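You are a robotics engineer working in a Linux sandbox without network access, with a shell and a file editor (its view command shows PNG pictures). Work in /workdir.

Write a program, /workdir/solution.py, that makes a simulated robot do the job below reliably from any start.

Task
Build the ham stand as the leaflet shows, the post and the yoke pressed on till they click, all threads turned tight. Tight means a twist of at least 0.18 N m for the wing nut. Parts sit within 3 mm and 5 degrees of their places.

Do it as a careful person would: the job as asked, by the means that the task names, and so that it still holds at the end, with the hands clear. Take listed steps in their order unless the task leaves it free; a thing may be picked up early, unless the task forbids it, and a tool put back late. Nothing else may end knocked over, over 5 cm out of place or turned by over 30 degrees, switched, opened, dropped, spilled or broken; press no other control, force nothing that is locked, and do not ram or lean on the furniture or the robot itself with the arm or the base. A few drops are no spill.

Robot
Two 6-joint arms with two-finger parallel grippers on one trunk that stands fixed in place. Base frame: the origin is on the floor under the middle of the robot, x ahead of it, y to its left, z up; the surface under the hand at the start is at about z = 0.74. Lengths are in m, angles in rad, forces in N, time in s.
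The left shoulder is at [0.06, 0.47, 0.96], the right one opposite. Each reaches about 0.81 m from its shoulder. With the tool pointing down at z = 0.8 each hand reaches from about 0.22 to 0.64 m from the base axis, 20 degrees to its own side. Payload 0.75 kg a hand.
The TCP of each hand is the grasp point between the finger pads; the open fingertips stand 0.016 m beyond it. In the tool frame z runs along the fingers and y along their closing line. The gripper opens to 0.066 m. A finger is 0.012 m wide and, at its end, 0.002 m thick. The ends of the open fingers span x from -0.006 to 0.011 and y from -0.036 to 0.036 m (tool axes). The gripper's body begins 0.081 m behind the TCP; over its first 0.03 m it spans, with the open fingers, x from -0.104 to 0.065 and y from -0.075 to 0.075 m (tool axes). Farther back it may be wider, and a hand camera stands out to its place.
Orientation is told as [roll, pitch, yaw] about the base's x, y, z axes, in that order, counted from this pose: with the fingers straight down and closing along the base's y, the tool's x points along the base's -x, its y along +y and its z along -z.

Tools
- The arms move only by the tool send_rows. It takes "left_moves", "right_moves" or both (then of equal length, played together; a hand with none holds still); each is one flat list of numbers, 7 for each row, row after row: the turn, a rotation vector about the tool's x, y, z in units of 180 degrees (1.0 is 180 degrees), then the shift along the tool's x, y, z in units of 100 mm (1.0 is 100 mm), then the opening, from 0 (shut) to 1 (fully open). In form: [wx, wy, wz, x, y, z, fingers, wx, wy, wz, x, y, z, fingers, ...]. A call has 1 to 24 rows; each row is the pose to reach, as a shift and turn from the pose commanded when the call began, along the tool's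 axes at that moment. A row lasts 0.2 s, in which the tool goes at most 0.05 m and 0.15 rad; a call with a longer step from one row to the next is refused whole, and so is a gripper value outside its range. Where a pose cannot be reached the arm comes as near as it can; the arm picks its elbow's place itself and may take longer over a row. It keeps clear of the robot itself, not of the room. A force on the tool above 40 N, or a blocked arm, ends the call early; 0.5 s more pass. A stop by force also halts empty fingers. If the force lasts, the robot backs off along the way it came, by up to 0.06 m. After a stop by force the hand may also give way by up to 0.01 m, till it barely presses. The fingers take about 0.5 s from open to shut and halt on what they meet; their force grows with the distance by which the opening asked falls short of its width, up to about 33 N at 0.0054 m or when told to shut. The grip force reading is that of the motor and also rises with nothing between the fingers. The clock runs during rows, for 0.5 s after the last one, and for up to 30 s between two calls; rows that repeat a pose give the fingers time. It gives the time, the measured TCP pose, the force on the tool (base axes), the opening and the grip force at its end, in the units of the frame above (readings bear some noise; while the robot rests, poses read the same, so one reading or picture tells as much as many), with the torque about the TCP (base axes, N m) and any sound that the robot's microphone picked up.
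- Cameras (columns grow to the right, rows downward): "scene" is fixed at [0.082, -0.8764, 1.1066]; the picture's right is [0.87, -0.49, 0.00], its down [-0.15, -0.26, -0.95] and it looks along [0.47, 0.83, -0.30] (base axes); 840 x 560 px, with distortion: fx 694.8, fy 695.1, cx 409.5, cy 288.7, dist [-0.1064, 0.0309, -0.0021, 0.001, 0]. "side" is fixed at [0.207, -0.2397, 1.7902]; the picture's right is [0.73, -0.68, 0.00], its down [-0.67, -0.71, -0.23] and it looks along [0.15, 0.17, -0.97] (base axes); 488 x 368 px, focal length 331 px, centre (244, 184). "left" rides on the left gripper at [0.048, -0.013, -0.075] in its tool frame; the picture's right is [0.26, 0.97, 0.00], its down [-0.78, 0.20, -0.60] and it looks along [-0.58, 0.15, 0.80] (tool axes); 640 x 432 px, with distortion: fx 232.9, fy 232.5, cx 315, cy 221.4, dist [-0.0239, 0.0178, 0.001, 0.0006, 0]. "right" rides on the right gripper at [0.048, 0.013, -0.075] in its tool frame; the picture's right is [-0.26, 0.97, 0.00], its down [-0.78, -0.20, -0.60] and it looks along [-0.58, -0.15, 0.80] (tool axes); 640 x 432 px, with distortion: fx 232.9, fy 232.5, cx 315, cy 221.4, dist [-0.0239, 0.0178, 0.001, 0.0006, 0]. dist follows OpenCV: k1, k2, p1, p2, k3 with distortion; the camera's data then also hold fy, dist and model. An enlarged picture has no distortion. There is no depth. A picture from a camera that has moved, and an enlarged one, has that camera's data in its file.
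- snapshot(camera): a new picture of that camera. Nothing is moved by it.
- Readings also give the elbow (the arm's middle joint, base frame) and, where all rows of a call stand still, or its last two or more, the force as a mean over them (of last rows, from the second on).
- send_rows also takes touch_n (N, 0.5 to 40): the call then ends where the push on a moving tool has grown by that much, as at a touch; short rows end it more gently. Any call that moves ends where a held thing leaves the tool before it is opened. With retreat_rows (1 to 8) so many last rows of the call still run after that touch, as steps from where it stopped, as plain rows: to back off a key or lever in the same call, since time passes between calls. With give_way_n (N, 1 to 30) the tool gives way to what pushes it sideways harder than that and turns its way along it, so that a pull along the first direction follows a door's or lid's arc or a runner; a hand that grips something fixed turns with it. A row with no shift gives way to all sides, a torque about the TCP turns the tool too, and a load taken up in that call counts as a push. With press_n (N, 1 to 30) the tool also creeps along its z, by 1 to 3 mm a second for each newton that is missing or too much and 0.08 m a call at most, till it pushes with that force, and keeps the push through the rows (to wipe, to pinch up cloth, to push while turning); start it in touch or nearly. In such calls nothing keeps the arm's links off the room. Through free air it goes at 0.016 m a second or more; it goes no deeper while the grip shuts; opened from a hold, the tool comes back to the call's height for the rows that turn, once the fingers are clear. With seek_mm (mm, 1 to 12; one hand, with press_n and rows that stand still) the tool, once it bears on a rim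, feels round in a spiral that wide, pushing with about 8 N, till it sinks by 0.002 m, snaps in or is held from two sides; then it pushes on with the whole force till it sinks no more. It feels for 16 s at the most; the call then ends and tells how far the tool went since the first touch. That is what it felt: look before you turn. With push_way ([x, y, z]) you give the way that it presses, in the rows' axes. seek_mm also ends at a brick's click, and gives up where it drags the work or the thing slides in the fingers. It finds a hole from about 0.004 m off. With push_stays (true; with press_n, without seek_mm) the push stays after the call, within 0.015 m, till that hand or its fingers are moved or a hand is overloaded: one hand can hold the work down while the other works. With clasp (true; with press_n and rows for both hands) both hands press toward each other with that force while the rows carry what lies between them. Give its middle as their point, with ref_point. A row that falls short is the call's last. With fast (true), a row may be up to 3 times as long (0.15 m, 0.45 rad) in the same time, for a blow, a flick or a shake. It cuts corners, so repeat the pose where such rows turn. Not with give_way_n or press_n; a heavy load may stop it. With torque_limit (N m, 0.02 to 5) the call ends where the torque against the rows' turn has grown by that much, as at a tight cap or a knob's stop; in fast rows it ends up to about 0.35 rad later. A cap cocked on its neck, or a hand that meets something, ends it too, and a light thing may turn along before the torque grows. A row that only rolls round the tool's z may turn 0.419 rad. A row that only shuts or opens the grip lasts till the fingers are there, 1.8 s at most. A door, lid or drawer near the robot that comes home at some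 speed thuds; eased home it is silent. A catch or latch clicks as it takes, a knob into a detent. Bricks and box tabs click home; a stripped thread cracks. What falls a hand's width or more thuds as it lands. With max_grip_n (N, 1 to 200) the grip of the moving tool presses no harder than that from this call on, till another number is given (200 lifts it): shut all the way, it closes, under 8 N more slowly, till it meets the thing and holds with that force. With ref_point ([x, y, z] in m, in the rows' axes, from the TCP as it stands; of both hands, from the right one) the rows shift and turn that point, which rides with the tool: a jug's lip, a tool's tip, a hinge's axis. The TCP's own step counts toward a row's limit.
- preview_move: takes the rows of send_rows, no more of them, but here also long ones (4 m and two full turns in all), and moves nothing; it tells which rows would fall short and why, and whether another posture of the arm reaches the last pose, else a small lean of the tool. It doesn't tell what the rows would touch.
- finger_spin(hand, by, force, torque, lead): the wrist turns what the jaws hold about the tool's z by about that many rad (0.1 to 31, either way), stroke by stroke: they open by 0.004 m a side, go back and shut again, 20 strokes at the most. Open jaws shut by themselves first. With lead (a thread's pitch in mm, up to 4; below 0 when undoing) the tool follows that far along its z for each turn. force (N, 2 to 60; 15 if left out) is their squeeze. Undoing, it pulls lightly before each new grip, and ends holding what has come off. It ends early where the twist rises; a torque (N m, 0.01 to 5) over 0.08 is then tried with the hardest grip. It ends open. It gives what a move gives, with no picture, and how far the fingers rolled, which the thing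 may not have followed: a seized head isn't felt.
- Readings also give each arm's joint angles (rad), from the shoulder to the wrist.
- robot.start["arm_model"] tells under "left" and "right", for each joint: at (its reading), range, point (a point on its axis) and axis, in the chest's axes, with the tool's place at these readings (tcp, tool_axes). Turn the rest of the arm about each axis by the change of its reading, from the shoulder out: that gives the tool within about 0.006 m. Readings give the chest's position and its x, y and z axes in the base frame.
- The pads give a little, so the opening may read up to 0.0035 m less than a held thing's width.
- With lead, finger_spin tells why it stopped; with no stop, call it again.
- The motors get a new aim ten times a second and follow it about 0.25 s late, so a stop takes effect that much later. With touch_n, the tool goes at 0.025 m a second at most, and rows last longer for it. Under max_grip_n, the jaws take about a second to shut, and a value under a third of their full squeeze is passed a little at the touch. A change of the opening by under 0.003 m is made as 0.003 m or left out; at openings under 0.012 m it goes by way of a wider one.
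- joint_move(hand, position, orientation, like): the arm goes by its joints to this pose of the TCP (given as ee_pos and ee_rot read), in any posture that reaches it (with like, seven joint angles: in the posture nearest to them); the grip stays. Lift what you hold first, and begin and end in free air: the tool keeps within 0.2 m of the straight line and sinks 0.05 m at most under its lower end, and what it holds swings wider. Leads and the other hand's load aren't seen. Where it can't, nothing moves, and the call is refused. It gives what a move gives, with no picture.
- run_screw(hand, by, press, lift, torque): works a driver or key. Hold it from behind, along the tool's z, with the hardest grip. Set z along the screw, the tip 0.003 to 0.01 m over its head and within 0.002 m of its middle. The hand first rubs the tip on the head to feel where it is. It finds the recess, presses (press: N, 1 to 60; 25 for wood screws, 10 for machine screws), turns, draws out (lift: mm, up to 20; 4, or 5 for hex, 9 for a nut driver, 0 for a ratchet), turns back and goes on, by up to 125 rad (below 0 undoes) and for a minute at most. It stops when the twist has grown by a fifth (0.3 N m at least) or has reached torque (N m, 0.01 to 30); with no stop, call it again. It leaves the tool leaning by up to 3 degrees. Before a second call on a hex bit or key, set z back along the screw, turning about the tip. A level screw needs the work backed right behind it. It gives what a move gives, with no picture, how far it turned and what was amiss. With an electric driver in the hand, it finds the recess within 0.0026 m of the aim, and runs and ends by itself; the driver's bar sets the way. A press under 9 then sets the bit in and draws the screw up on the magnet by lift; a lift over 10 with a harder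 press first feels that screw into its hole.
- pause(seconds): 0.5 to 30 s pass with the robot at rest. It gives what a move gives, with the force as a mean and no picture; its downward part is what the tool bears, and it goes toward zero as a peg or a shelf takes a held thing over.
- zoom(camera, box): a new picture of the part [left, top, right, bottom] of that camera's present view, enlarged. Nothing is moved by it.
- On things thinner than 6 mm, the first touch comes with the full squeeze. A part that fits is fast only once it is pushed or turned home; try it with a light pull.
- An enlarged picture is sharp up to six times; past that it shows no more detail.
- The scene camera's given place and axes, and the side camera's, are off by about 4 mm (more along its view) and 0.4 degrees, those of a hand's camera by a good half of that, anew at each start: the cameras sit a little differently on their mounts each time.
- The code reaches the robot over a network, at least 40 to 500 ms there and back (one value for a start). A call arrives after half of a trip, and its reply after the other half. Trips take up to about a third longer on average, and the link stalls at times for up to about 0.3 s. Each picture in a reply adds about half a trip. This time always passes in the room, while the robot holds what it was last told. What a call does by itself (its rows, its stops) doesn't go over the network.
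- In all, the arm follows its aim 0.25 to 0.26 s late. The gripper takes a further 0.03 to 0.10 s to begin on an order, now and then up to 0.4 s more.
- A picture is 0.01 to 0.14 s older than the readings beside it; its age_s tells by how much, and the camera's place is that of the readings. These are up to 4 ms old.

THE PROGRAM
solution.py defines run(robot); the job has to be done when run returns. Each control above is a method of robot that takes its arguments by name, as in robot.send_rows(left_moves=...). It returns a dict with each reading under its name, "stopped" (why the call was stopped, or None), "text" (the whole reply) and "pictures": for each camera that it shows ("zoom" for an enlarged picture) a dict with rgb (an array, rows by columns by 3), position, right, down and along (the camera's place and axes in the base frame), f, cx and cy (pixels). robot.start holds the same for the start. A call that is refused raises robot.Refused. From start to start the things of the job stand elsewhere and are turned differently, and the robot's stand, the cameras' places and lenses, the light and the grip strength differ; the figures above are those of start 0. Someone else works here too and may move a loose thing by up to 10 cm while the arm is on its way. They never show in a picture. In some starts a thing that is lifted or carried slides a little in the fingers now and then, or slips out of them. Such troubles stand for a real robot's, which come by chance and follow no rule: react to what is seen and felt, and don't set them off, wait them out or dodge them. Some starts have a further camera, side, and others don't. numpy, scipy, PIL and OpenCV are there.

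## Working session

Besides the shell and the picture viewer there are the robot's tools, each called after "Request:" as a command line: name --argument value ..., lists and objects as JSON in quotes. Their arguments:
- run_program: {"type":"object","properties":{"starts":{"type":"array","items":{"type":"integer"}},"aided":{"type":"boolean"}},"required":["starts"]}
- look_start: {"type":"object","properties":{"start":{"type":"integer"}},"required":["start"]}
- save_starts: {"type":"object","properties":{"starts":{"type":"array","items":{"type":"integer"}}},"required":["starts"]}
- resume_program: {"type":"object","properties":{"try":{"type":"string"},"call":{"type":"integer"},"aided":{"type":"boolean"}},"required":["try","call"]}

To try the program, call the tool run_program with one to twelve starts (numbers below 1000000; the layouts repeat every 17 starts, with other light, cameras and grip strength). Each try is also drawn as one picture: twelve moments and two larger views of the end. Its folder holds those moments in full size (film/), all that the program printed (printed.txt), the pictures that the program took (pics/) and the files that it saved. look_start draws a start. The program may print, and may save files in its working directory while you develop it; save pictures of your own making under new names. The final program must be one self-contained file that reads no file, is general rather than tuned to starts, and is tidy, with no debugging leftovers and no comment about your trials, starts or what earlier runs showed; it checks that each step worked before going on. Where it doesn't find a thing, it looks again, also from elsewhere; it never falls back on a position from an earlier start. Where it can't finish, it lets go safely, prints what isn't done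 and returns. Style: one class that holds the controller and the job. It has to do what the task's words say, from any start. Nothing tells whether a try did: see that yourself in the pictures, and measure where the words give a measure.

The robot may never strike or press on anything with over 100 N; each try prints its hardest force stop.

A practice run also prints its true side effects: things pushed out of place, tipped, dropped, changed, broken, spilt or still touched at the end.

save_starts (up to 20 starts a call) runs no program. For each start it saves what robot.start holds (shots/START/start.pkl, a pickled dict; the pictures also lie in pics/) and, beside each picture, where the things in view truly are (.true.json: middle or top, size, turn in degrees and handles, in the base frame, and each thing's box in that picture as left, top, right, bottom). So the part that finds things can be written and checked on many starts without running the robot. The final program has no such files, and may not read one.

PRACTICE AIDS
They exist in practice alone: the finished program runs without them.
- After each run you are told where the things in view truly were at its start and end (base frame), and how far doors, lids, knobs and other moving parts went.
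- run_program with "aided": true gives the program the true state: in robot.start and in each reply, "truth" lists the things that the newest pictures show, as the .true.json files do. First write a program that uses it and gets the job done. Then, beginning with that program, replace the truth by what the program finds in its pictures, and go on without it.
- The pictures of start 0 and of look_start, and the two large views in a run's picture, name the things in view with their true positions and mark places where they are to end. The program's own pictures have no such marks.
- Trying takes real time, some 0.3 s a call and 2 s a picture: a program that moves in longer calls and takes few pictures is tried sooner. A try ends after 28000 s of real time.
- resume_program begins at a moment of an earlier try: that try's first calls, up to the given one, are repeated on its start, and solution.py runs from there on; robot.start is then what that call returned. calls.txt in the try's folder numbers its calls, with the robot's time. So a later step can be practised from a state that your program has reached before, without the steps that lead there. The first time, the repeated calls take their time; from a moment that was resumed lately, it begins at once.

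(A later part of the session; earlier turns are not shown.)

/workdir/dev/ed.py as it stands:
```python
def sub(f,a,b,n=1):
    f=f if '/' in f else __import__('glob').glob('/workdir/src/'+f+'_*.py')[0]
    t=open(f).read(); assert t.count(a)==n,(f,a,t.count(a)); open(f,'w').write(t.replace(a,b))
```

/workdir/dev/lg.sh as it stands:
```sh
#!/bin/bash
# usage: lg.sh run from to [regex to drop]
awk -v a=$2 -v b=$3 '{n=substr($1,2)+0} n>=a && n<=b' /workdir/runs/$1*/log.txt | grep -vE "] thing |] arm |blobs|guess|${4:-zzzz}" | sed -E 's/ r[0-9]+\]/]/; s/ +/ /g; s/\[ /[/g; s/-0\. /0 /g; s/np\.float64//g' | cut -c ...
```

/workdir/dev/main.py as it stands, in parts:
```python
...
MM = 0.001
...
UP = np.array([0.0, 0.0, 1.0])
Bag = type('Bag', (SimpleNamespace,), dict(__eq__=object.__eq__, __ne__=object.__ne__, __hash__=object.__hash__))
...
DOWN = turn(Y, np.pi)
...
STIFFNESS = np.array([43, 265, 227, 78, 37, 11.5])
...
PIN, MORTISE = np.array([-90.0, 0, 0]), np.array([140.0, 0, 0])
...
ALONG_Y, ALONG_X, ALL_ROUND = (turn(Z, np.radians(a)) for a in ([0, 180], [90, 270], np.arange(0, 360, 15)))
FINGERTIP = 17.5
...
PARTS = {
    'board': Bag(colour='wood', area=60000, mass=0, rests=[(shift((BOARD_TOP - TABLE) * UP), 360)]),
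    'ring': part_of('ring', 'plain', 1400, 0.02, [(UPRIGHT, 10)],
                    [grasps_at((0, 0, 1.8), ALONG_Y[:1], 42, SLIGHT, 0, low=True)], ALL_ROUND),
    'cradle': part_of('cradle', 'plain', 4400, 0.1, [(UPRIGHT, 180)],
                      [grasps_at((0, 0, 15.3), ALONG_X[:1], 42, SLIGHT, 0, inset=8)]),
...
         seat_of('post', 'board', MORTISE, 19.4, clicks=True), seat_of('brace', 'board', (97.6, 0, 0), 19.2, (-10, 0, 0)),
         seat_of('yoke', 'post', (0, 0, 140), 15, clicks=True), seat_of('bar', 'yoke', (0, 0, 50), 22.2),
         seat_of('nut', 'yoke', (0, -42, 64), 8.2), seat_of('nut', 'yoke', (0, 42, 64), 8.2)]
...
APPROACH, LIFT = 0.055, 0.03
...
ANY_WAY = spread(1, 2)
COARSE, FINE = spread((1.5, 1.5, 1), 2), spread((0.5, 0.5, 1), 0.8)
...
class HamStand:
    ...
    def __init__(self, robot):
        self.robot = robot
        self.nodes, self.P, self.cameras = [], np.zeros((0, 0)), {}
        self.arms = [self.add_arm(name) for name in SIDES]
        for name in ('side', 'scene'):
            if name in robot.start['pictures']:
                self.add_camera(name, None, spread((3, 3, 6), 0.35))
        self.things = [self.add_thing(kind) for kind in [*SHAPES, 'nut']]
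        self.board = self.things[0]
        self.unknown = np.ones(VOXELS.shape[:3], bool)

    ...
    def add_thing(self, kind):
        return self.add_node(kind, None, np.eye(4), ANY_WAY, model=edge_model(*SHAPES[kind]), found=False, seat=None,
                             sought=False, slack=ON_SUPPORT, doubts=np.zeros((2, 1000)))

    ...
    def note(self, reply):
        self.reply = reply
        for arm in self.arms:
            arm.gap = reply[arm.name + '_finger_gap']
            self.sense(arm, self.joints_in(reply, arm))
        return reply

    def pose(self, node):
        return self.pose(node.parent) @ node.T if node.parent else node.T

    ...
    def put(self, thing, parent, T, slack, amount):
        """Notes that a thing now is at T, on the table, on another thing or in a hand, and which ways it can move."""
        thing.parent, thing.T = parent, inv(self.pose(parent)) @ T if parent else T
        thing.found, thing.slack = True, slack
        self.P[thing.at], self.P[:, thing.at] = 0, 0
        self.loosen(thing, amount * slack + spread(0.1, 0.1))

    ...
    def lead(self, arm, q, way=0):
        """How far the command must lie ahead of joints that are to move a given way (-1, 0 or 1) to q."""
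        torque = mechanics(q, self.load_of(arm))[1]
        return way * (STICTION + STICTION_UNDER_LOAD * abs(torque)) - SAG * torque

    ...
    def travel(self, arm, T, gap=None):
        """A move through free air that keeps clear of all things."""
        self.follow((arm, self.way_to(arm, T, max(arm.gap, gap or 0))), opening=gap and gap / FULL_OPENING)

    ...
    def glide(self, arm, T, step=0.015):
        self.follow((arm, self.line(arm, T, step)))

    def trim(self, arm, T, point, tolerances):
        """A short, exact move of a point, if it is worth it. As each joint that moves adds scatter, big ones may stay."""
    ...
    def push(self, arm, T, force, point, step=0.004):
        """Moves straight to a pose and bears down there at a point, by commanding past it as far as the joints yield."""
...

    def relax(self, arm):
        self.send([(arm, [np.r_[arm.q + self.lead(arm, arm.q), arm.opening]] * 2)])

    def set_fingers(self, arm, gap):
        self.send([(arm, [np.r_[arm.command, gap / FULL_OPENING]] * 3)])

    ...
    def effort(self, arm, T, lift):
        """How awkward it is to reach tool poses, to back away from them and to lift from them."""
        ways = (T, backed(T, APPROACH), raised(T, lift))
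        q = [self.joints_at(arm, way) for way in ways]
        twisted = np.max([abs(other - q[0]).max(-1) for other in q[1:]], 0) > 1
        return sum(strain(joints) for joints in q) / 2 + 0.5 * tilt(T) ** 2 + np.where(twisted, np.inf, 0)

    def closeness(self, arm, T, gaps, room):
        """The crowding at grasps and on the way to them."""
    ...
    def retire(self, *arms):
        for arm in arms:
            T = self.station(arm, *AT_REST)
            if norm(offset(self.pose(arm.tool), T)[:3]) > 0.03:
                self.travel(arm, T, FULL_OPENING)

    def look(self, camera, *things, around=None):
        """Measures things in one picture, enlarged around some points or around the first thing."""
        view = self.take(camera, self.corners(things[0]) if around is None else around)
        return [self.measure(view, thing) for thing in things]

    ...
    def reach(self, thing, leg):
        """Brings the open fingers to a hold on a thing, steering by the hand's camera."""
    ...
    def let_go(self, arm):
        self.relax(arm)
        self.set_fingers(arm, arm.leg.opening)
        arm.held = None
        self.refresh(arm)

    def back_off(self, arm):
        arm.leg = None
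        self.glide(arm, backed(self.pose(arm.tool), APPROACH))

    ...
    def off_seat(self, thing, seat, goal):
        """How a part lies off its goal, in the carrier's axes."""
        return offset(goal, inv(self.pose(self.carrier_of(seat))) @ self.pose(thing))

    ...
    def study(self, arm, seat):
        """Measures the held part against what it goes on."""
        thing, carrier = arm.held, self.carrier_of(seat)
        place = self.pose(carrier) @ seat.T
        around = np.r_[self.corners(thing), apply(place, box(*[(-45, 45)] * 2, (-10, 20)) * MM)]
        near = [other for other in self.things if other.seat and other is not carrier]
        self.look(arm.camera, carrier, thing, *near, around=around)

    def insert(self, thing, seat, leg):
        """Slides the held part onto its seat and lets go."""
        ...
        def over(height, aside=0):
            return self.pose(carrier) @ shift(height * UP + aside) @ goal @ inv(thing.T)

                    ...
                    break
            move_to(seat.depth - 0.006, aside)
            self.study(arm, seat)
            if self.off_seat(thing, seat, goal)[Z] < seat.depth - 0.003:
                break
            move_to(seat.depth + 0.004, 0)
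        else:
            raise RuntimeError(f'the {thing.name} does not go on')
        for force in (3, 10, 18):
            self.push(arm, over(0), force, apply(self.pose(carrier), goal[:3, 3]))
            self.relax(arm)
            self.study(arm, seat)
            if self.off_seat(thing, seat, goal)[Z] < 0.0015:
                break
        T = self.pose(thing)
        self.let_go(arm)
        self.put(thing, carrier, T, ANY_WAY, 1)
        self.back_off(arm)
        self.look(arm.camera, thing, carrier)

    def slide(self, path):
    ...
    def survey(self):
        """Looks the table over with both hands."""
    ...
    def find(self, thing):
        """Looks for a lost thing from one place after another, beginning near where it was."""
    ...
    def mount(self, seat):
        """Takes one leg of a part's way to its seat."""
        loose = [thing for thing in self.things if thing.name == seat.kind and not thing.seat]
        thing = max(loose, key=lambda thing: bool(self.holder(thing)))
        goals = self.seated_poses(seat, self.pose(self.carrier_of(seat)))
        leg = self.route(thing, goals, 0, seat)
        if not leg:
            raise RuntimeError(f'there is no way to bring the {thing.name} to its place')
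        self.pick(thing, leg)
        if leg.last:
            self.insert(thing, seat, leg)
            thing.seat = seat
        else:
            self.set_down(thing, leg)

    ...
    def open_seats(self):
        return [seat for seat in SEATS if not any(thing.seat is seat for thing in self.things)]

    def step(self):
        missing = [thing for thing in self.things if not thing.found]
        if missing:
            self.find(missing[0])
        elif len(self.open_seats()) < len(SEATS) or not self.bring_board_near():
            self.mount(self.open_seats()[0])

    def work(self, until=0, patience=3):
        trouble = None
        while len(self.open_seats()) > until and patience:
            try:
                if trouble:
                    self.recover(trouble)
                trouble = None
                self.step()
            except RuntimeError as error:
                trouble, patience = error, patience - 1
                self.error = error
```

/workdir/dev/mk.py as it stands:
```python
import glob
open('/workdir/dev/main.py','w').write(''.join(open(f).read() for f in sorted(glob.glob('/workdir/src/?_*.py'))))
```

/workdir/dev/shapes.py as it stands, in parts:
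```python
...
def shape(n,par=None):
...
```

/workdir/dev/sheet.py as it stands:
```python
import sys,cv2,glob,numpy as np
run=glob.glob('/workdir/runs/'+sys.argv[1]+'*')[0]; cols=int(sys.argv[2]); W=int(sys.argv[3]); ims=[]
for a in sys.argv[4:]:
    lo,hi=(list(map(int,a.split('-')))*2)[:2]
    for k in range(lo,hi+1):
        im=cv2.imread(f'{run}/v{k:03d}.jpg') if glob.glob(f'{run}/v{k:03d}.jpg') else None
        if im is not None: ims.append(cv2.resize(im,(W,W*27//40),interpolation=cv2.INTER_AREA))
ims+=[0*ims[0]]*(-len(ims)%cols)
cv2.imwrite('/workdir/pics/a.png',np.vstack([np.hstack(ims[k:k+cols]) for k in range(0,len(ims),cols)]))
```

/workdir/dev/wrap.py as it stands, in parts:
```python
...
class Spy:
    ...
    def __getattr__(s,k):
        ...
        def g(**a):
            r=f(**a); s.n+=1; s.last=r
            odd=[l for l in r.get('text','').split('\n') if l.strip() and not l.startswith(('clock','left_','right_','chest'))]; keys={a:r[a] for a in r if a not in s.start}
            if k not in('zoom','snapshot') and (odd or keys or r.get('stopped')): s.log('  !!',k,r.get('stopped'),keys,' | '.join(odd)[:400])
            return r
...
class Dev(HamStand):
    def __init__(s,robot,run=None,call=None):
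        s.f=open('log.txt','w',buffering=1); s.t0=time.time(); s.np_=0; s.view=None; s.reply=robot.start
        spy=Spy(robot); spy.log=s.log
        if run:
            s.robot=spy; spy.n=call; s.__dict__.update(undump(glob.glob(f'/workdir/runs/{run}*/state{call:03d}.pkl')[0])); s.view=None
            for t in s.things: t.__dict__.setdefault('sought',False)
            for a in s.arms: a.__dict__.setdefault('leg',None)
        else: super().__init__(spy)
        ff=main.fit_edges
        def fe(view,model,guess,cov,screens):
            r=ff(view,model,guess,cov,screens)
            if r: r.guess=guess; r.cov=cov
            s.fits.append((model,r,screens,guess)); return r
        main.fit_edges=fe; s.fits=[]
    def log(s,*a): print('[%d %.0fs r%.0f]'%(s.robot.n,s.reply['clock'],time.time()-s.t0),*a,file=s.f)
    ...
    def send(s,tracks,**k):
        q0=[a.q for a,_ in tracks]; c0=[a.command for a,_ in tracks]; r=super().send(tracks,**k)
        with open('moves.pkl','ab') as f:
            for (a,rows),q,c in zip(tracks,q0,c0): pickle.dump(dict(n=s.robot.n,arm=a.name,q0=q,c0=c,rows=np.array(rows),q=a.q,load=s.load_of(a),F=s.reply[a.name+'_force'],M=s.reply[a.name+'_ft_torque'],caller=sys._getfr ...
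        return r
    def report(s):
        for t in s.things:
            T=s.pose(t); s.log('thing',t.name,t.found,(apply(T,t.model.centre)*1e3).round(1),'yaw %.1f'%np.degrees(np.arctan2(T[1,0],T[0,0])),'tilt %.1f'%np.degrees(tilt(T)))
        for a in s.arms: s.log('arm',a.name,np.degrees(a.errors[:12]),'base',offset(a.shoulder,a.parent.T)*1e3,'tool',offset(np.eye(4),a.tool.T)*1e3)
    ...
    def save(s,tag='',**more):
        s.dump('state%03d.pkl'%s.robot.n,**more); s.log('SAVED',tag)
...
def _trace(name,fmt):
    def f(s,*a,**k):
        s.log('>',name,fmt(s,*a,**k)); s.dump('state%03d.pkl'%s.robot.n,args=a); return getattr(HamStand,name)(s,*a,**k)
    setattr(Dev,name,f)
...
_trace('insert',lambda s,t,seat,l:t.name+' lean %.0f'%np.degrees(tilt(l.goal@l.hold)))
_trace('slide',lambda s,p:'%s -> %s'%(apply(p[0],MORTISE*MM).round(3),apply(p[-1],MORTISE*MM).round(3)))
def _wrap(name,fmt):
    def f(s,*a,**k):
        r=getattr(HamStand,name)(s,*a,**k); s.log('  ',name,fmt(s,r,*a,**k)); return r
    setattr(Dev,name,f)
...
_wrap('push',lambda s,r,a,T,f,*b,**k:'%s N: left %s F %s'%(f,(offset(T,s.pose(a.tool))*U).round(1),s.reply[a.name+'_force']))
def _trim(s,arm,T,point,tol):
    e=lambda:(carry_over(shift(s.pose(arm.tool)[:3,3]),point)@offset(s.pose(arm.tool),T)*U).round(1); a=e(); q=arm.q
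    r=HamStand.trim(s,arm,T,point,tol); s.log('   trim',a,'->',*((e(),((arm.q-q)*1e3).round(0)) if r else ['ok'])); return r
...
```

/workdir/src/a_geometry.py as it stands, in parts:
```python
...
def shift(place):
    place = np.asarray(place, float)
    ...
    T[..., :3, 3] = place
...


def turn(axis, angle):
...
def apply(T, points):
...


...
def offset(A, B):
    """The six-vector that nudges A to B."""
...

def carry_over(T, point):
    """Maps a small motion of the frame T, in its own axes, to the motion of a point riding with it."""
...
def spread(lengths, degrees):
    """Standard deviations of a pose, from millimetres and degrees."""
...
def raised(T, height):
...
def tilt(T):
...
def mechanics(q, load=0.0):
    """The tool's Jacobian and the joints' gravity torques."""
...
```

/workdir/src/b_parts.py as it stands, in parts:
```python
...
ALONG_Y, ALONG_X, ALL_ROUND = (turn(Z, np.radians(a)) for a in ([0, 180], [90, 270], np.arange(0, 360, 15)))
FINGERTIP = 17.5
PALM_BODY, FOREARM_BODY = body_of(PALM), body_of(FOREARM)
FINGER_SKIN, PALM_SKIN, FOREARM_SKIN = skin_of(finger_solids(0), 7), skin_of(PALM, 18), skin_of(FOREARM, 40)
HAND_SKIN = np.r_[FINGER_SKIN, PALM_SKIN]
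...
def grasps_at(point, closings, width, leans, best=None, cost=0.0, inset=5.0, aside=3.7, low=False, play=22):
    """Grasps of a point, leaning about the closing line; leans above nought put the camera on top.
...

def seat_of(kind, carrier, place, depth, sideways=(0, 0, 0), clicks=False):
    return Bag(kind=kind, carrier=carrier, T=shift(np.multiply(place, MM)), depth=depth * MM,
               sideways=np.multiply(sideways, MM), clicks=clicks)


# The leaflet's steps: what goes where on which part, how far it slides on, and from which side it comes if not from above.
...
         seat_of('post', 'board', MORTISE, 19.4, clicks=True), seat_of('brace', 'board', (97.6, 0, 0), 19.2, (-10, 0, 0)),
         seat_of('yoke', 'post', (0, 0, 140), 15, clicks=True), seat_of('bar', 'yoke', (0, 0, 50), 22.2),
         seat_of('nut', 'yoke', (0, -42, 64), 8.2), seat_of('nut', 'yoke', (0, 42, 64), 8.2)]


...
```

```bash
cd /workdir; python3 - <<'E'
import sys; sys.path.insert(0,'dev')
from ed import sub
sub('dev/wrap.py',"('clock','left_','right_','chest'))]; keys={a:r[a] for a in r if a not in s.start}","('clock','left_','right_','chest','left joints','right joints'))]; keys={a:r[a] for a in r if a not in s.start and 'mean force' not in a and 'joints allow' not in a}")
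E
cat > solution.py <<'E'
import sys; sys.path.insert(0,'/workdir/dev')
from wrap import *
def run(robot):
    s=Dev(robot,'018_start5',189)
    try:
        post=s.things[3]; post.seat=SEATS[2]; arm=s.arms[1]
        top=s.pose(post)@shift((0,0,.155))
        T=shift(top[:3,3])@DOWN@shift((-.0037,0,-.0175))
        s.travel(arm,raised(T,.03),.03); s.set_fingers(arm,0); s.look(arm.camera,post,s.board)
        top=s.pose(post)@shift((0,0,.155))
        T=shift(top[:3,3])@DOWN@shift((-.0037,0,-.0175))
        s.glide(arm,raised(T,.004),.005); s.trim(arm,raised(T,.002),top[:3,3],COARSE)
        s.look(arm.camera,post,s.board); s.log('off',s.off_seat(post,SEATS[2],SEATS[2].T)*U)
        s.push(arm,raised(T,-.002),5,top[:3,3])
        for f in (10,15,20,25,30,34):
            J=carry_over(shift(s.pose(arm.tool)[:3,3]),top[:3,3])@mechanics(arm.q)[0]
            c=arm.q+s.lead(arm,arm.q)-f*(J[:3].T@UP)/STIFFNESS
            s.send([(arm,[np.r_[c,0]]*4)])
            s.log(f,'F',s.reply['right_mean force'],s.reply['right_ft_torque'],offset(T,s.pose(arm.tool))*U); s.look(arm.camera,post,s.board); s.log('off',s.off_seat(post,SEATS[2],SEATS[2].T)*U)
        s.relax(arm); s.glide(arm,raised(T,.04)); s.look(arm.camera,post,s.board)
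    except Exception: traceback.print_exc(file=sys.stdout)
    s.report(); s.save()
E
```

```text
(no output)
```

Request:
resume_program --try "018_start5" --call 189

```text
start 5: the program ran to its end; ended at 343 s after 23 calls; force stops 0; side effects: none; picture: runs/020_start5/film.png
truly, at the start (base frame, m): ham stand board middle [0.56, 0.042, 0.764], turned -85.0 degrees; glide ring middle [0.528, 0.321, 0.744], turned -22.0 degrees; swivel cradle middle [0.395, 0.358, 0.76], turned 127.0 degrees; wooden brace middle [0.354, 0.044, 0.749], turned -117.0 degrees; clamp bar middle [0.386, -0.29, 0.747], turned -69.0 degrees; wooden post middle [0.355, -0.132, 0.754], turned -86.0 degrees; hoof yoke middle [0.589, -0.273, 0.756], turned -103.0 degrees; wing nut middle [0.336, 0.26, 0.751], turned 162.0 degrees; wing nut middle [0.535, 0.406, 0.751], turned -141.0 degrees; sealing ring middle [0.375, -0.44, 0.76], turned 90.0 degrees; star disc middle [0.46, -0.44, 0.761], turned 90.0 degrees; disc board middle [0.46, -0.44, 0.749], turned -90.0 degrees
truly, at the end (base frame, m): ham stand board middle [0.409, 0.02, 0.764], turned -101.0 degrees; glide ring middle [0.427, 0.108, 0.772], turned -123.0 degrees; swivel cradle middle [0.427, 0.108, 0.797], turned -101.0 degrees; wooden brace middle [0.302, 0.1, 0.749], turned -160.0 degrees; clamp bar middle [0.386, -0.29, 0.747], turned -69.0 degrees; wooden post middle [0.383, -0.118, 0.836], turned 79.0 degrees; hoof yoke middle [0.589, -0.273, 0.756], turned -103.0 degrees; wing nut middle [0.336, 0.26, 0.751], turned 162.0 degrees; wing nut middle [0.535, 0.406, 0.751], turned -141.0 degrees; folded blue t-shirt middle [0.4, 0.575, 0.771], turned -89.0 degrees; folded white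 t-shirt middle [0.41, 0.579, 0.75], turned -91.0 degrees; sealing ring middle [0.375, -0.44, 0.76], turned 90.0 degrees; star disc middle [0.46, -0.44, 0.761], turned 90.0 degrees; disc board middle [0.46, -0.44, 0.749], turned -90.0 degrees; ribbon disc middle [0.545, -0.44, 0.761], turned 90.0 degrees; leaflet middle [0.796, -0.042, 0.873], turned -93.0 degrees
```

```bash
cd /workdir; cat runs/020_start5/printed.txt; dev/lg.sh 020 0 999 "off_seat" 260
```

```text
[191 318s] follow right miss [0 4.1 -5.2 2.4 2.1 -3.8] mm [0.2 0.9 -0.5] F [2.0, 1.5, 0.6]
[192 320s] set_fingers right ask 0.0 gap 0.0 F 18.1
[193 320s] v193 right post 0.59 0.60 n 334 d [0.9 -0.2 -0.1 -0.1 0.1 0.2] m2 1 
[193 320s] v193 right board 0.93 n 266 d [-0.7 0.3 0 0. 0.1 0.1] m2 2 
[194 323s] follow right miss [1.5 2. -4.1 1.6 -0.7 -0.6] mm [0. 1.6 0.2] F [7.0, 6.2, 2.2]
[195 325s] follow right miss [0. 0. -5.5 2.8 4. -2.4] mm [0. 0.8 1.6] F [1.2, 0.9, -0.6]
[195 325s] trim [0 -1.6 -2.2 -0.2 0. -0.1] -> [0. -0.9 -1.6 0 0. -0.1] [0. 0. 2. -2. 0. 0.]
[196 325s] v196 right post 0.57 0.62 n 287 d [-0.8 -0.4 -0.6 -0.1 0.1 0.1] m2 2 
[196 325s] v196 right board 0.92 n 243 d [-0.4 0.2 0.3 0. 0. 0 ] m2 2 
[196 325s] off [-0.14 -0.05 0.61 -0.15 -0.06 -0.1 ]
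[197 328s] push 5 N: left [0.7 0.3 0.4 0.1 -0.1 0 ] F [3.4, 6.1, 12.0]
[198 329s] 10 F [-0.01, 0.76, 8.48] [0.07, -0.08, -0.03] [0.69 0.26 -1.65 0.09 -0.07 -0.02]
[199 329s] v199 right post 0.53 0.62 n 239 d [4. -0.1 -0.4 0.3 -1.6 0.2] m2 1 MOVED
[199 329s] v199 right board 0.93 n 236 d [2. 0.1 1.4 0.1 -0.2 -0.1] m2 16 
[199 329s] off [-0.99 4. -0.85 1.22 0.38 0.13]
[200 331s] 15 F [3.9, 4.35, 13.45] [-0.02, 0.16, 0.0] [-0.59 0.35 -3.29 0 0.12 0.06]
[201 331s] v201 right post 0.55 0.64 n 232 d [0.8 -0.3 -0.3 -0.2 -0.7 0. ] m2 0 MOVED
[201 331s] v201 right board 0.91 n 249 d [-0.1 -0.2 -0.2 0 0.1 0 ] m2 2 
[201 331s] off [-0.93 5.72 -1.07 1.98 0.38 0.15]
[202 333s] 20 F [-0.33, -0.69, 15.92] [0.12, 0.09, 0.03] [-0.58 0.48 -3.18 0.03 0.07 0.07]
[203 333s] v203 right post 0.64 0.64 n 231 d [0. 0 0. 0 0 -0.] m2 0 
[203 333s] v203 right board 0.92 n 249 d [0. 0. 0 0 0. -0.] m2 1 
[203 333s] off [-0.85 5.76 -1.02 2.03 0.37 0.15]
[204 335s] 25 F [0.6, 0.65, 21.9] [0.12, 0.05, 0.03] [-0.79 0.3 -3.18 0.17 -0.07 0.08]
[205 335s] v205 right post 0.65 0.64 n 230 d [-0.1 -0.2 -0.1 0 0 0. ] m2 0 
[205 335s] v205 right board 0.91 n 249 d [0 0 -0.1 0 0. 0 ] m2 2 
[205 335s] off [-0.81 5.8 -1.01 2.08 0.38 0.17]
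[206 336s] 30 F [6.64, 6.59, 29.74] [-0.18, 0.29, -0.02] [-0.53 0.93 -2.67 0.46 -0.27 0.08]
[207 336s] v207 right post 0.54 0.63 n 235 d [0.3 0.7 0.4 0.1 -0.1 0. ] m2 0 MOVED
[207 336s] v207 right board 0.91 n 249 d [0.4 0.5 0.5 0.1 0 0. ] m2 3 
[207 336s] off [-1.22 5.77 -0.84 2.12 0.45 0.17]
[208 338s] 34 F [6.56, 6.76, 33.18] [-0.1, 0.33, -0.02] [-1.23 0.73 -3.29 0.43 -0.1 0.05]
[209 338s] v209 right post 0.64 0.65 n 233 d [-0.3 0 -0.1 -0.1 -0.2 0. ] m2 0 
[209 338s] v209 right board 0.90 n 249 d [-0.7 0 -0.4 0 0.1 0 ] m2 10 
[209 338s] off [-1.15 6. -0.71 2.26 0.41 0.2 ]
[211 342s] follow right miss [1. 2.7 -1.1 0.4 -0.5 0.1] mm [-0.1 0.7 -1. ] F [4.0, 4.3, -0.6]
[212 342s] v212 right post 0.66 0.67 n 362 d [-0.4 -0.8 -0.4 -0.1 0.1 -0.1] m2 1 
[212 342s] v212 right board 0.92 n 278 d [0.2 0.1 0.3 0. 0 0 ] m2 2 
[212 342s] SAVED 
```

```bash
cd /workdir; python3 dev/sheet.py 020 3 520 193 196 199 203 209 212; grep -n "odd=" dev/wrap.py | cut -c1-330
cat > solution.py <<'E'
import sys; sys.path.insert(0,'/workdir/dev')
from wrap import *
def run(robot):
    s=Dev(robot,'018_start5',168)
    try:
        s.insert(*s.args) if hasattr(s,'args') else None
    except Exception: traceback.print_exc(file=sys.stdout)
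    s.report(); s.save()
E
```

```text
13:            odd=[l for l in r.get('text','').split('\n') if l.strip() and not l.startswith(('clock','left_','right_','chest','left joints','right joints'))]; keys={a:r[a] for a in r if a not in s.start and 'mean force' not in a and 'joints allow' not in a}
```

View /workdir/pics/a.png

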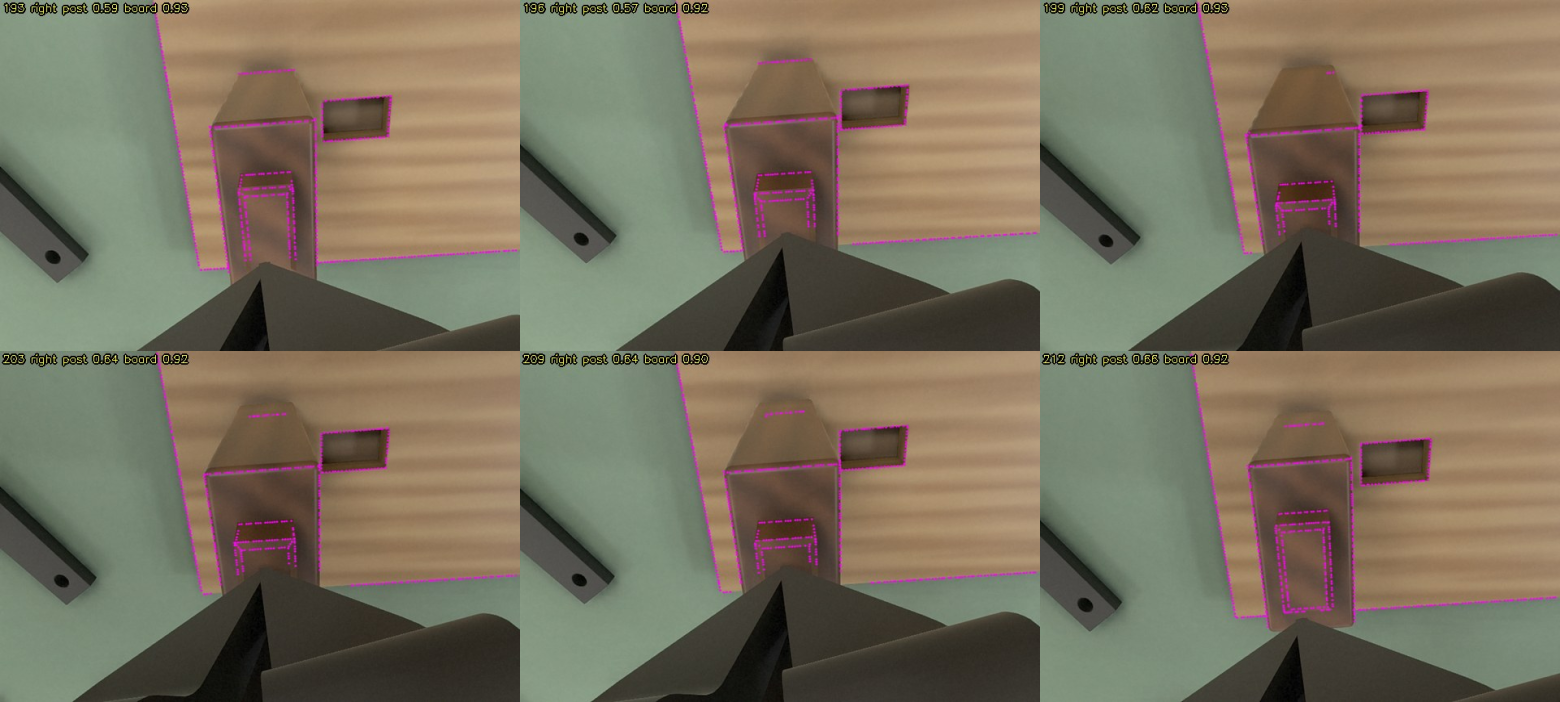

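Request:
resume_program --try "018_start5" --call 168

```text
start 5: the program ran to its end; ended at 314 s after 22 calls; force stops 0; side effects: none; picture: runs/021_start5/film.png
truly, at the start (base frame, m): ham stand board middle [0.56, 0.042, 0.764], turned -85.0 degrees; glide ring middle [0.528, 0.321, 0.744], turned -22.0 degrees; swivel cradle middle [0.395, 0.358, 0.76], turned 127.0 degrees; wooden brace middle [0.354, 0.044, 0.749], turned -117.0 degrees; clamp bar middle [0.386, -0.29, 0.747], turned -69.0 degrees; wooden post middle [0.355, -0.132, 0.754], turned -86.0 degrees; hoof yoke middle [0.589, -0.273, 0.756], turned -103.0 degrees; wing nut middle [0.336, 0.26, 0.751], turned 162.0 degrees; wing nut middle [0.535, 0.406, 0.751], turned -141.0 degrees; sealing ring middle [0.375, -0.44, 0.76], turned 90.0 degrees; star disc middle [0.46, -0.44, 0.761], turned 90.0 degrees; disc board middle [0.46, -0.44, 0.749], turned -90.0 degrees
truly, at the end (base frame, m): ham stand board middle [0.409, 0.02, 0.764], turned -101.0 degrees; glide ring middle [0.427, 0.108, 0.772], turned -123.0 degrees; swivel cradle middle [0.427, 0.108, 0.797], turned -101.0 degrees; wooden brace middle [0.302, 0.1, 0.749], turned -160.0 degrees; clamp bar middle [0.386, -0.29, 0.747], turned -69.0 degrees; wooden post middle [0.383, -0.118, 0.836], turned 79.0 degrees; hoof yoke middle [0.589, -0.273, 0.756], turned -103.0 degrees; wing nut middle [0.336, 0.26, 0.751], turned 162.0 degrees; wing nut middle [0.535, 0.406, 0.751], turned -141.0 degrees; sealing ring middle [0.375, -0.44, 0.76], turned 90.0 degrees; star disc middle [0.46, -0.44, 0.761], turned 90.0 degrees; disc board middle [0.46, -0.44, 0.749], turned -90.0 degrees; folded blue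 t-shirt middle [0.4, 0.575, 0.771], turned -89.0 degrees; ribbon disc middle [0.545, -0.44, 0.761], turned 90.0 degrees; folded white t-shirt middle [0.41, 0.579, 0.75], turned -91.0 degrees; handle knob middle [0.365, -0.57, 0.749], turned 90.0 degrees
```

```bash
cd /workdir; ls runs | tail -2; cat runs/021_start5/printed.txt; dev/lg.sh 021 0 999 "follow| v[0-9]+ |doubt" 300
```

```text
020_start5
021_start5
[168 281s] > insert post lean 60
[176 297s] trim [-1.3 -1.3 -3.3 -0.2 0 0.2] -> [0.2 -0.3 1.4 0.3 -0.1 -0.1] [2. 9. 0. -2. -3. -7.]
[178 299s] trim [0.5 0 1.8 0.4 -0.1 -0.1] -> [0.1 0.2 1.9 0.5 -0.1 0.1] [0. 0. 0. 2. -2. 0.]
[179 301s] trim [0.1 0.3 -7.1 0.5 -0.1 0.1] -> [0.5 0. -0.1 0.4 -0.3 0.1] [0. 21. 0. 21. 7. -26.]
[180 301s] off_seat [-0.1 -0.2 13.6 -0.2 -0.5 -0.1]
[181 304s] push 3 N: left [0.9 -0.1 1.7 0.4 0.1 -0.3] F [-0.6, 0.1, 6.8]
[183 305s] off_seat [-0.9 0.3 2. -0.2 0.4 -0.2]
[184 305s] !! send_rows None {'heard': 'snap'} heard: snap
[184 307s] push 10 N: left [0.3 0.8 -0.4 -0.5 -0.3 -0.2] F [-5.3, -6.4, 16.2]
[186 308s] off_seat [-0.6 -0.1 0.5 0. 0. -0.9]
[188 311s] set_fingers right ask 66.0 gap 66.1 F 0.0
[190 314s] SAVED 
```

```bash
cd /workdir; python3 - <<'E'
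import sys; sys.path.insert(0,'dev')
from ed import sub
sub('b',"""def seat_of(kind, carrier, place, depth, sideways=(0, 0, 0), clicks=False):
    return Bag(kind=kind, carrier=carrier, T=shift(np.multiply(place, MM)), depth=depth * MM,
               sideways=np.multiply(sideways, MM), clicks=clicks)


# The leaflet's steps: what goes where on which part, how far it slides on, and from which side it comes if not from above.
SEATS = [seat_of('ring', 'board', PIN, 21), seat_of('cradle', 'board', PIN + (0, 0, 8.5), 12.5),
         seat_of('post', 'board', MORTISE, 19.4, clicks=True), seat_of('brace', 'board', (97.6, 0, 0), 19.2, (-10, 0, 0)),
         seat_of('yoke', 'post', (0, 0, 140), 15, clicks=True), seat_of('bar', 'yoke', (0, 0, 50), 22.2),
         seat_of('nut', 'yoke', (0, -42, 64), 8.2), seat_of('nut', 'yoke', (0, 42, 64), 8.2)]
""","""def seat_of(kind, carrier, place, depth, play, sideways=(0, 0, 0), top=None):
    \"\"\"Where a part goes on its carrier, how far it slides on, how loosely it sits and from which side it comes.

    A part that clicks has a 'top', the height at which the shut fingers can press it home.
    \"\"\"
    presses = top and np.array([g.T for g in grasps_at((0, 0, top), ALL_ROUND, 0, range(-20, 21, 10), inset=0)])
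    return Bag(kind=kind, carrier=carrier, T=shift(np.multiply(place, MM)), depth=depth * MM, play=spread(*play),
               sideways=np.multiply(sideways, MM), clicks=bool(top), presses=presses)


FIRM, SWIVELLING = (0.2, 0.2), (0.3, (0.2, 0.2, 1.5))
SEATS = [seat_of('ring', 'board', PIN, 21, SWIVELLING),
         seat_of('cradle', 'board', PIN + (0, 0, 8.7), 12.3, SWIVELLING),
         seat_of('post', 'board', MORTISE, 19.4, FIRM, top=155),
         seat_of('brace', 'board', (97.7, 0, 0), 19.2, (0.3, 0.7), sideways=(-10, 0, 0)),
         seat_of('yoke', 'post', (0, 0, 140), 15, FIRM, top=23),
         seat_of('bar', 'yoke', (0, 0, 50), 22.2, (0.4, (0.2, 0.2, 0.6))),
         seat_of('nut', 'yoke', (0, -42, 64), 8.2, SWIVELLING),
         seat_of('nut', 'yoke', (0, 42, 64), 8.2, SWIVELLING)]
""")
sub('c',"""        self.reply = reply
        for arm""","""        self.reply = reply
        self.clicked |= any(sound in str(reply.get('heard')) for sound in ('snap', 'click'))
        for arm""")
sub('c',"""        self.robot = robot
""","""        self.robot, self.reply, self.clicked = robot, robot.start, False
""")
sub('d',"""    def relax(self, arm):
        self.send([(arm, [np.r_[arm.q + self.lead(arm, arm.q), arm.opening]] * 2)])
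""","""    def press(self, arm, force, point):
        \"\"\"Bears down at a point from where the arm has come to rest.\"\"\"
        J = carry_over(shift(self.pose(arm.tool)[:3, 3]), point) @ mechanics(arm.q)[0]
        command = arm.q + self.lead(arm, arm.q) - force * (J[:3].T @ UP) / STIFFNESS
        if self.send([(arm, [np.r_[command, arm.opening]] * 3)]):
            raise RuntimeError('a push was stopped')

    def relax(self, arm):
        self.send([(arm, [np.r_[arm.q + self.lead(arm, arm.q), arm.opening]] * 2)])
""")
sub('f',"""        for force in (3, 10, 18):
            self.push(arm, over(0), force, apply(self.pose(carrier), goal[:3, 3]))
            self.relax(arm)
            self.study(arm, seat)
            if self.off_seat(thing, seat, goal)[Z] < 0.0015:
                break
        T = self.pose(thing)
        self.let_go(arm)
        self.put(thing, carrier, T, ANY_WAY, 1)
        self.back_off(arm)
        self.look(arm.camera, thing, carrier)
""","""        self.clicked = False
        for force in (3, 10, 16):
            self.push(arm, over(0), force, apply(self.pose(carrier), goal[:3, 3]))
            self.relax(arm)
            self.study(arm, seat)
            height = self.off_seat(thing, seat, goal)[Z]
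            if self.clicked if seat.clicks else height < 0.0015:
                break
        if height > (0.005 if seat.clicks else 0.003) and not self.clicked:
            raise RuntimeError(f'the {thing.name} sticks on the way')
        T = self.pose(thing)
        self.let_go(arm)
        self.put(thing, carrier, T, ANY_WAY, 1)
        thing.seat, thing.fast = seat, self.clicked or not seat.clicks
        if thing.fast:
            self.settle(thing)
        self.back_off(arm)
        self.look(arm.camera, thing, carrier)

    def settle(self, thing):
        \"\"\"Notes that a part lies right down on its seat.\"\"\"
        seat = thing.seat
        yaws = np.arctan2(*(thing.T @ PARTS[thing.name].symmetries)[:, 1::-1, 0].T)
        askew = yaws[abs(yaws).argmin()] * (seat.play[5] < np.radians(1))
        T = seat.T @ turn(Z, np.arctan2(thing.T[1, 0], thing.T[0, 0]) - askew)
        self.put(thing, thing.parent, self.pose(thing.parent) @ T, seat.play, 1)

    def press_home(self, thing):
        \"\"\"Presses on a part's top with the shut fingers, harder and harder, until it clicks.\"\"\"
        holds, room = thing.seat.presses, self.room(thing)
        T = self.pose(thing) @ holds
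        costs = [self.effort(arm, T, LIFT) + 4 * tilt(T) ** 2 + self.closeness(arm, T, np.zeros(len(T)), room)
                 for arm in self.arms]
        a, g = np.unravel_index(np.argmin(costs), np.shape(costs))
        if costs[a][g] == np.inf:
            raise RuntimeError(f'the top of the {thing.name} is out of reach')
        arm = self.arms[a]
        self.retire(self.arms[1 - a])
        self.reach(thing, Bag(arm=arm, hold=holds[g], opening=0.0))
        tip = apply(self.pose(arm.tool), FINGER_END * MM)
        self.clicked = False
        self.push(arm, raised(self.pose(thing) @ holds[g], -0.003), 3, tip)
        for force in (14, 20, 26, 30, 33, 33):
            if not self.clicked:
                self.press(arm, force, tip)
        self.relax(arm)
        thing.fast = True
        self.settle(thing)
        self.back_off(arm)
        self.look(arm.camera, thing, thing.parent)
""")
sub('b',"FINGERTIP = 17.5\n","FINGERTIP = 17.5\nFINGER_END = np.array([3.7, 0, FINGERTIP])\n")
sub('c',"sought=False, slack","fast=False, sought=False, slack")
sub('g',"""            self.insert(thing, seat, leg)
            thing.seat = seat
""","""            self.insert(thing, seat, leg)
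""")
sub('g',"""        if missing:
            self.find(missing[0])
""","""        loose = [thing for thing in self.things if thing.seat and not thing.fast]
        if missing:
            self.find(missing[0])
        elif loose:
            self.press_home(loose[0])
""")
sub('g',"while len(self.open_seats()) > until and patience:","while sum(thing.fast for thing in self.things) < len(SEATS) - until and patience:")
sub('dev/wrap.py',"""            for t in s.things: t.__dict__.setdefault('sought',False)""","""            for t in s.things: t.__dict__.setdefault('fast',bool(t.seat))
            s.__dict__.setdefault('clicked',False)""")
sub('dev/wrap.py',"_trace('slide',","_trace('press_home',lambda s,t:t.name)\n_trace('slide',")
sub('dev/wrap.py',"def _trim(","_wrap('press',lambda s,r,a,f,p:'%s N: F %s z %.1f'%(f,s.reply[a.name+'_force'],s.pose(a.tool)[2,3]*1e3))\ndef _trim(")
E
python3 dev/mk.py
cat > solution.py <<'E'
import sys; sys.path.insert(0,'/workdir/dev')
from wrap import *
def run(robot):
    s=Dev(robot)
    try: s.survey(); s.report(); s.save(); s.work(2); print(getattr(s,'error',''))
    except Exception: traceback.print_exc(file=sys.stdout)
    s.report(); s.save()
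E
cd dev; python3 -c "import wrap"
```

```text
(no output)
```

Request:
run_program --starts '[22,17]'

```text
start 22: the program ran to its end; ended at 646 s after 376 calls; force stops 0; side effects: none; picture: runs/022_start22/film.png
truly, at the start (base frame, m): ham stand board middle [0.56, 0.042, 0.764], turned -85.0 degrees; glide ring middle [0.528, 0.321, 0.744], turned -22.0 degrees; swivel cradle middle [0.395, 0.358, 0.76], turned 127.0 degrees; wooden brace middle [0.354, 0.044, 0.749], turned -117.0 degrees; clamp bar middle [0.386, -0.29, 0.747], turned -69.0 degrees; wooden post middle [0.355, -0.132, 0.754], turned -86.0 degrees; hoof yoke middle [0.589, -0.273, 0.756], turned -103.0 degrees; wing nut middle [0.336, 0.26, 0.751], turned 162.0 degrees; wing nut middle [0.535, 0.406, 0.751], turned -141.0 degrees; folded blue t-shirt middle [0.4, 0.575, 0.771], turned -89.0 degrees
truly, at the end (base frame, m): ham stand board middle [0.411, 0.019, 0.764], turned -101.0 degrees; glide ring middle [0.428, 0.106, 0.772], turned -124.0 degrees; swivel cradle middle [0.428, 0.107, 0.797], turned -101.0 degrees; wooden brace middle [0.393, -0.077, 0.798], turned -101.0 degrees; clamp bar middle [0.375, -0.156, 0.775], turned -97.0 degrees; wooden post middle [0.384, -0.119, 0.836], turned 80.0 degrees; hoof yoke middle [0.384, -0.119, 0.944], turned -101.0 degrees; wing nut middle [0.336, 0.26, 0.751], turned 162.0 degrees; wing nut middle [0.535, 0.406, 0.751], turned -141.0 degrees; folded blue t-shirt middle [0.4, 0.575, 0.771], turned -89.0 degrees; sealing ring middle [0.375, -0.44, 0.76], turned 90.0 degrees; star disc middle [0.46, -0.44, 0.761], turned 90.0 degrees; disc board middle [0.46, -0.44, 0.749], turned -90.0 degrees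; ribbon disc middle [0.545, -0.44, 0.761], turned 90.0 degrees
Trying again, as the bar sticks on the way
the bar sticks on the way

start 17: the program ran to its end; ended at 642 s after 328 calls; force stops 0; side effects: none; picture: runs/022_start17/film.png
truly, at the start (base frame, m): ham stand board middle [0.568, -0.052, 0.764], turned -89.0 degrees; glide ring middle [0.367, 0.166, 0.744], turned 39.0 degrees; swivel cradle middle [0.387, 0.295, 0.76], turned -95.0 degrees; wooden brace middle [0.326, -0.08, 0.749], turned -104.0 degrees; clamp bar middle [0.288, -0.294, 0.747], turned -1.0 degrees; wooden post middle [0.4, -0.295, 0.754], turned -118.0 degrees; hoof yoke middle [0.55, -0.368, 0.776], turned -77.0 degrees; wing nut middle [0.329, 0.076, 0.751], turned 80.0 degrees; wing nut middle [0.425, 0.06, 0.751], turned 73.0 degrees; sealing ring middle [0.375, -0.54, 0.76], turned 90.0 degrees; star disc middle [0.46, -0.54, 0.761], turned 90.0 degrees; disc board middle [0.46, -0.54, 0.749], turned -90.0 degrees; ribbon disc middle [0.545, -0.54, 0.761], turned 90.0 degrees; leaflet middle [0.773, -0.162, 0.873], turned -91.0 degrees
truly, at the end (base frame, m): ham stand board middle [0.474, -0.145, 0.764], turned -111.0 degrees; glide ring middle [0.506, -0.062, 0.772], turned -179.0 degrees; swivel cradle middle [0.506, -0.061, 0.797], turned 69.0 degrees; wooden brace middle [0.441, -0.119, 0.817], turned 39.0 degrees; clamp bar middle [0.288, -0.294, 0.747], turned -1.0 degrees; wooden post middle [0.424, -0.276, 0.836], turned 69.0 degrees; hoof yoke middle [0.55, -0.368, 0.776], turned -77.0 degrees; wing nut middle [0.329, 0.076, 0.751], turned 80.0 degrees; wing nut middle [0.425, 0.06, 0.751], turned 73.0 degrees; folded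 blue t-shirt middle [0.4, 0.475, 0.771], turned -89.0 degrees; folded white t-shirt middle [0.41, 0.479, 0.75], turned -91.0 degrees; sealing ring middle [0.375, -0.54, 0.76], turned 90.0 degrees; star disc middle [0.46, -0.54, 0.761], turned 90.0 degrees; disc board middle [0.46, -0.54, 0.749], turned -90.0 degrees; handle knob middle [0.365, -0.67, 0.749], turned 90.0 degrees; ribbon disc middle [0.545, -0.54, 0.761], turned 90.0 degrees
Trying again, as the brace is not where it was
Trying again, as the brace is nowhere to be seen
the brace is nowhere to be seen
```

```bash
cd /workdir; dev/lg.sh 022_start22 150 999 "follow| v[0-9]+ |doubt|trim|set_fingers" 200
```

```text
[152 272s] off_seat [0 0.1 6.5 0.1 0 -0.1]
[153 275s] push 3 N: left [-0.5 0.7 -0.1 0. 0. 0.2] F [-6.7, 5.1, 6.4]
[155 276s] off_seat [-0.4 -0.6 0.2 0. 0 0.2]
[159 282s] > pick post right g56 legs 1 last 1 goal [0.38 -0.12 0.77] lean 30
[170 304s] > insert post lean 60
[182 325s] off_seat [-0.5 -0.3 14.1 -0.3 -0.3 -0.2]
[183 328s] push 3 N: left [0.6 0.1 2.6 0.6 0.1 -0.1] F [-0.2, 1.7, 7.1]
[185 329s] off_seat [-0.5 -0.2 2.1 -0.2 0.4 -0.1]
[186 329s] !! send_rows None {'heard': 'snap'} heard: snap
[186 332s] push 10 N: left [0. 0.7 0.5 -0.5 -0.3 -0.1] F [-2.6, -5.0, 15.3]
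[188 333s] off_seat [-0.4 -0.1 0.6 0.1 0 0 ]
[192 339s] > pick brace left g52 legs 3 last 0 goal [0.44 0.25 0.75] lean 0
[203 361s] > set_down brace
[212 377s] > pick brace left g47 legs 2 last 0 goal [0.44 0.26 0.76] lean 50
[221 393s] > set_down brace
[231 412s] > pick brace left g78 legs 1 last 1 goal [0.39 -0.08 0.77] lean 30
[243 433s] > insert brace lean 30
[255 455s] off_seat [-0.4 0.4 17.4 -0.2 -0.6 -0.1]
[262 465s] off_seat [-0.2 2.1 19.4 -0.5 -0.6 -0.3]
[268 474s] off_seat [-1.1 0.5 13.4 -0.6 -1.2 0.1]
[269 477s] push 3 N: left [0.4 0.2 0. 0 0.1 -0.1] F [-3.9, 6.9, 6.1]
[271 478s] off_seat [-0.3 0.4 0.2 -0.1 -0.1 -0.1]
[275 484s] > pick yoke right g26 legs 1 last 1 goal [0.38 -0.12 0.91] lean 30
[288 510s] > insert yoke lean 60
[300 530s] off_seat [0.4 0.1 8.3 -0.1 -1.5 0.2]
[301 533s] push 3 N: left [0.1 0.8 0.8 0.3 0 -0.2] F [-1.8, 0.9, 5.7]
[303 534s] off_seat [-0.5 0. 0.9 0.1 0.1 -0.1]
[304 537s] push 10 N: left [0.6 0.4 -1.1 0.2 0.9 -0.6] F [-2.1, -0.6, 9.5]
[306 538s] off_seat [-0.4 0.9 0.2 0.8 -0.4 -0.2]
[307 538s] !! send_rows None {'heard': 'snap'} heard: snap
[307 541s] push 16 N: left [0.8 0.7 -1.5 0.3 1.7 -1.3] F [-0.4, -1.7, 16.0]
[309 542s] off_seat [-0.1 0.5 -0.7 0.1 0 -0.4]
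[313 548s] > pick bar right g15 legs 1 last 1 goal [0.38 -0.12 0.96] lean 0
[323 566s] > insert bar lean 0
[334 584s] off_seat [-2.4 0.7 22.8 0.9 -0.4 0. ]
[341 595s] off_seat [-2.7 1.1 22.4 0.3 -0.9 0.2]
[348 606s] off_seat [-5.8 -1.9 17.9 -0.1 -1.7 0.2]
[349 609s] push 3 N: left [0.1 2.2 3.8 0.5 -0.5 0.4] F [6.5, 8.3, 5.0]
[351 610s] off_seat [-2.6 2.2 4.3 0. -0.6 0.1]
[352 613s] push 10 N: left [0.6 -1. 3.3 0.5 -0.4 0.1] F [4.9, 6.3, 9.0]
[354 614s] off_seat [-4.9 1.1 3.8 -0.2 -0.6 0. ]
[355 617s] push 16 N: left [-0.3 -2.2 3. 0.3 0 0.2] F [2.7, 2.9, 12.7]
[357 618s] off_seat [-9.3 0. 3.9 0 -2.7 -0.2]
[357 618s] TROUBLE the bar sticks on the way
[357 618s] at [('work', 1571), ('step', 1562), ('mount', 1532), ('insert', 1395)]
[358 621s] > pick bar right g15 legs 1 last 1 goal [0.37 -0.15 0.95] lean 12
[358 621s] > insert bar lean 15
[369 636s] off_seat [-2.6 -0.6 15.1 -0.1 -0.4 0 ]
[370 639s] push 3 N: left [-0.7 -0.1 -4.1 -0.2 0.4 0.1] F [0.5, 0.2, 1.9]
[372 640s] off_seat [0.9 -0.7 -3.6 -0.4 -0.1 -0.1]
[374 642s] !! send_rows None {'heard': 'thud'} heard: thud
[376 646s] SAVED 
```

```bash
cd /workdir; dev/lg.sh 022_start17 0 999 "follow| v[0-9]+ |doubt|trim|set_fingers" 200
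```

```text
[8 11s] fingers ['0.60', '0.68'] [4.7 -2.24 -3.39 2.08 1.95 2.38]
[26 37s] fingers ['0.71', '0.76'] [-0.85 0.17 -2.85 -0.87 -2.07 1.1 ]
[36 54s] SAVED 
[36 54s] > pick post right g5 legs 1 last 1 goal [0.36 -0.37 0.75] lean 0
[45 74s] > set_down post
[54 90s] > slide [0.57 -0.19 0.77] -> [0.42 -0.28 0.77]
[82 142s] > pick ring left g8 legs 1 last 1 goal [0.5 -0.06 0.77] lean 30
[92 165s] > insert ring lean 30
[104 185s] off_seat [-0.6 0. 15.4 0 0. -0.1]
[105 188s] push 3 N: left [-0.7 0.5 0.4 -0.2 0.2 -0.2] F [-11.3, 10.7, 8.4]
[107 189s] off_seat [0.4 -0.3 1. 0.1 -0.5 0 ]
[111 195s] > pick cradle left g9 legs 1 last 1 goal [0.51 -0.06 0.78] lean 40
[121 213s] > insert cradle lean 40
[133 235s] off_seat [0.1 -0.8 5.7 0.5 -0.2 -0.4]
[134 237s] push 3 N: left [-0.2 0.7 0.1 0.2 -0.2 -0.2] F [-6.6, 10.2, 5.4]
[136 238s] off_seat [-0.2 -0.2 0.2 0.3 0.2 -0.3]
[140 244s] > pick post right g59 legs 1 last 1 goal [0.42 -0.28 0.77] lean 15
[155 276s] > insert post lean 75
[167 299s] off_seat [-1.3 -0.1 14.8 0.1 0.1 -0.5]
[168 302s] push 3 N: left [0 1. 1.3 0.4 -0.3 0.2] F [-5.7, 1.5, 5.6]
[170 303s] off_seat [-1.4 0.3 1.5 0.2 0.5 0.1]
[171 303s] !! send_rows None {'heard': 'snap'} heard: snap
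[171 305s] push 10 N: left [0.5 0.4 0.6 -1. 0. -0.1] F [0.5, 1.7, 8.5]
[173 306s] off_seat [-0.7 0.1 -0.1 0. 0.1 -0.4]
[177 312s] > pick brace right g8 legs 2 last 0 goal [0.44 -0.12 0.79] lean 30
[187 332s] > set_down brace
[197 353s] > pick brace right g85 legs 1 last 1 goal [0.44 -0.24 0.77] lean 20
[200 362s] TROUBLE the brace is not where it was
[200 362s] at [('work', 1571), ('step', 1562), ('mount', 1530), ('pick', 1301), ('reach', 1268), ('confirm', 1255)]
[263 494s] TROUBLE the brace is nowhere to be seen
[263 494s] at [('work', 1571), ('step', 1558), ('find', 1495)]
[328 638s] SAVED 
```

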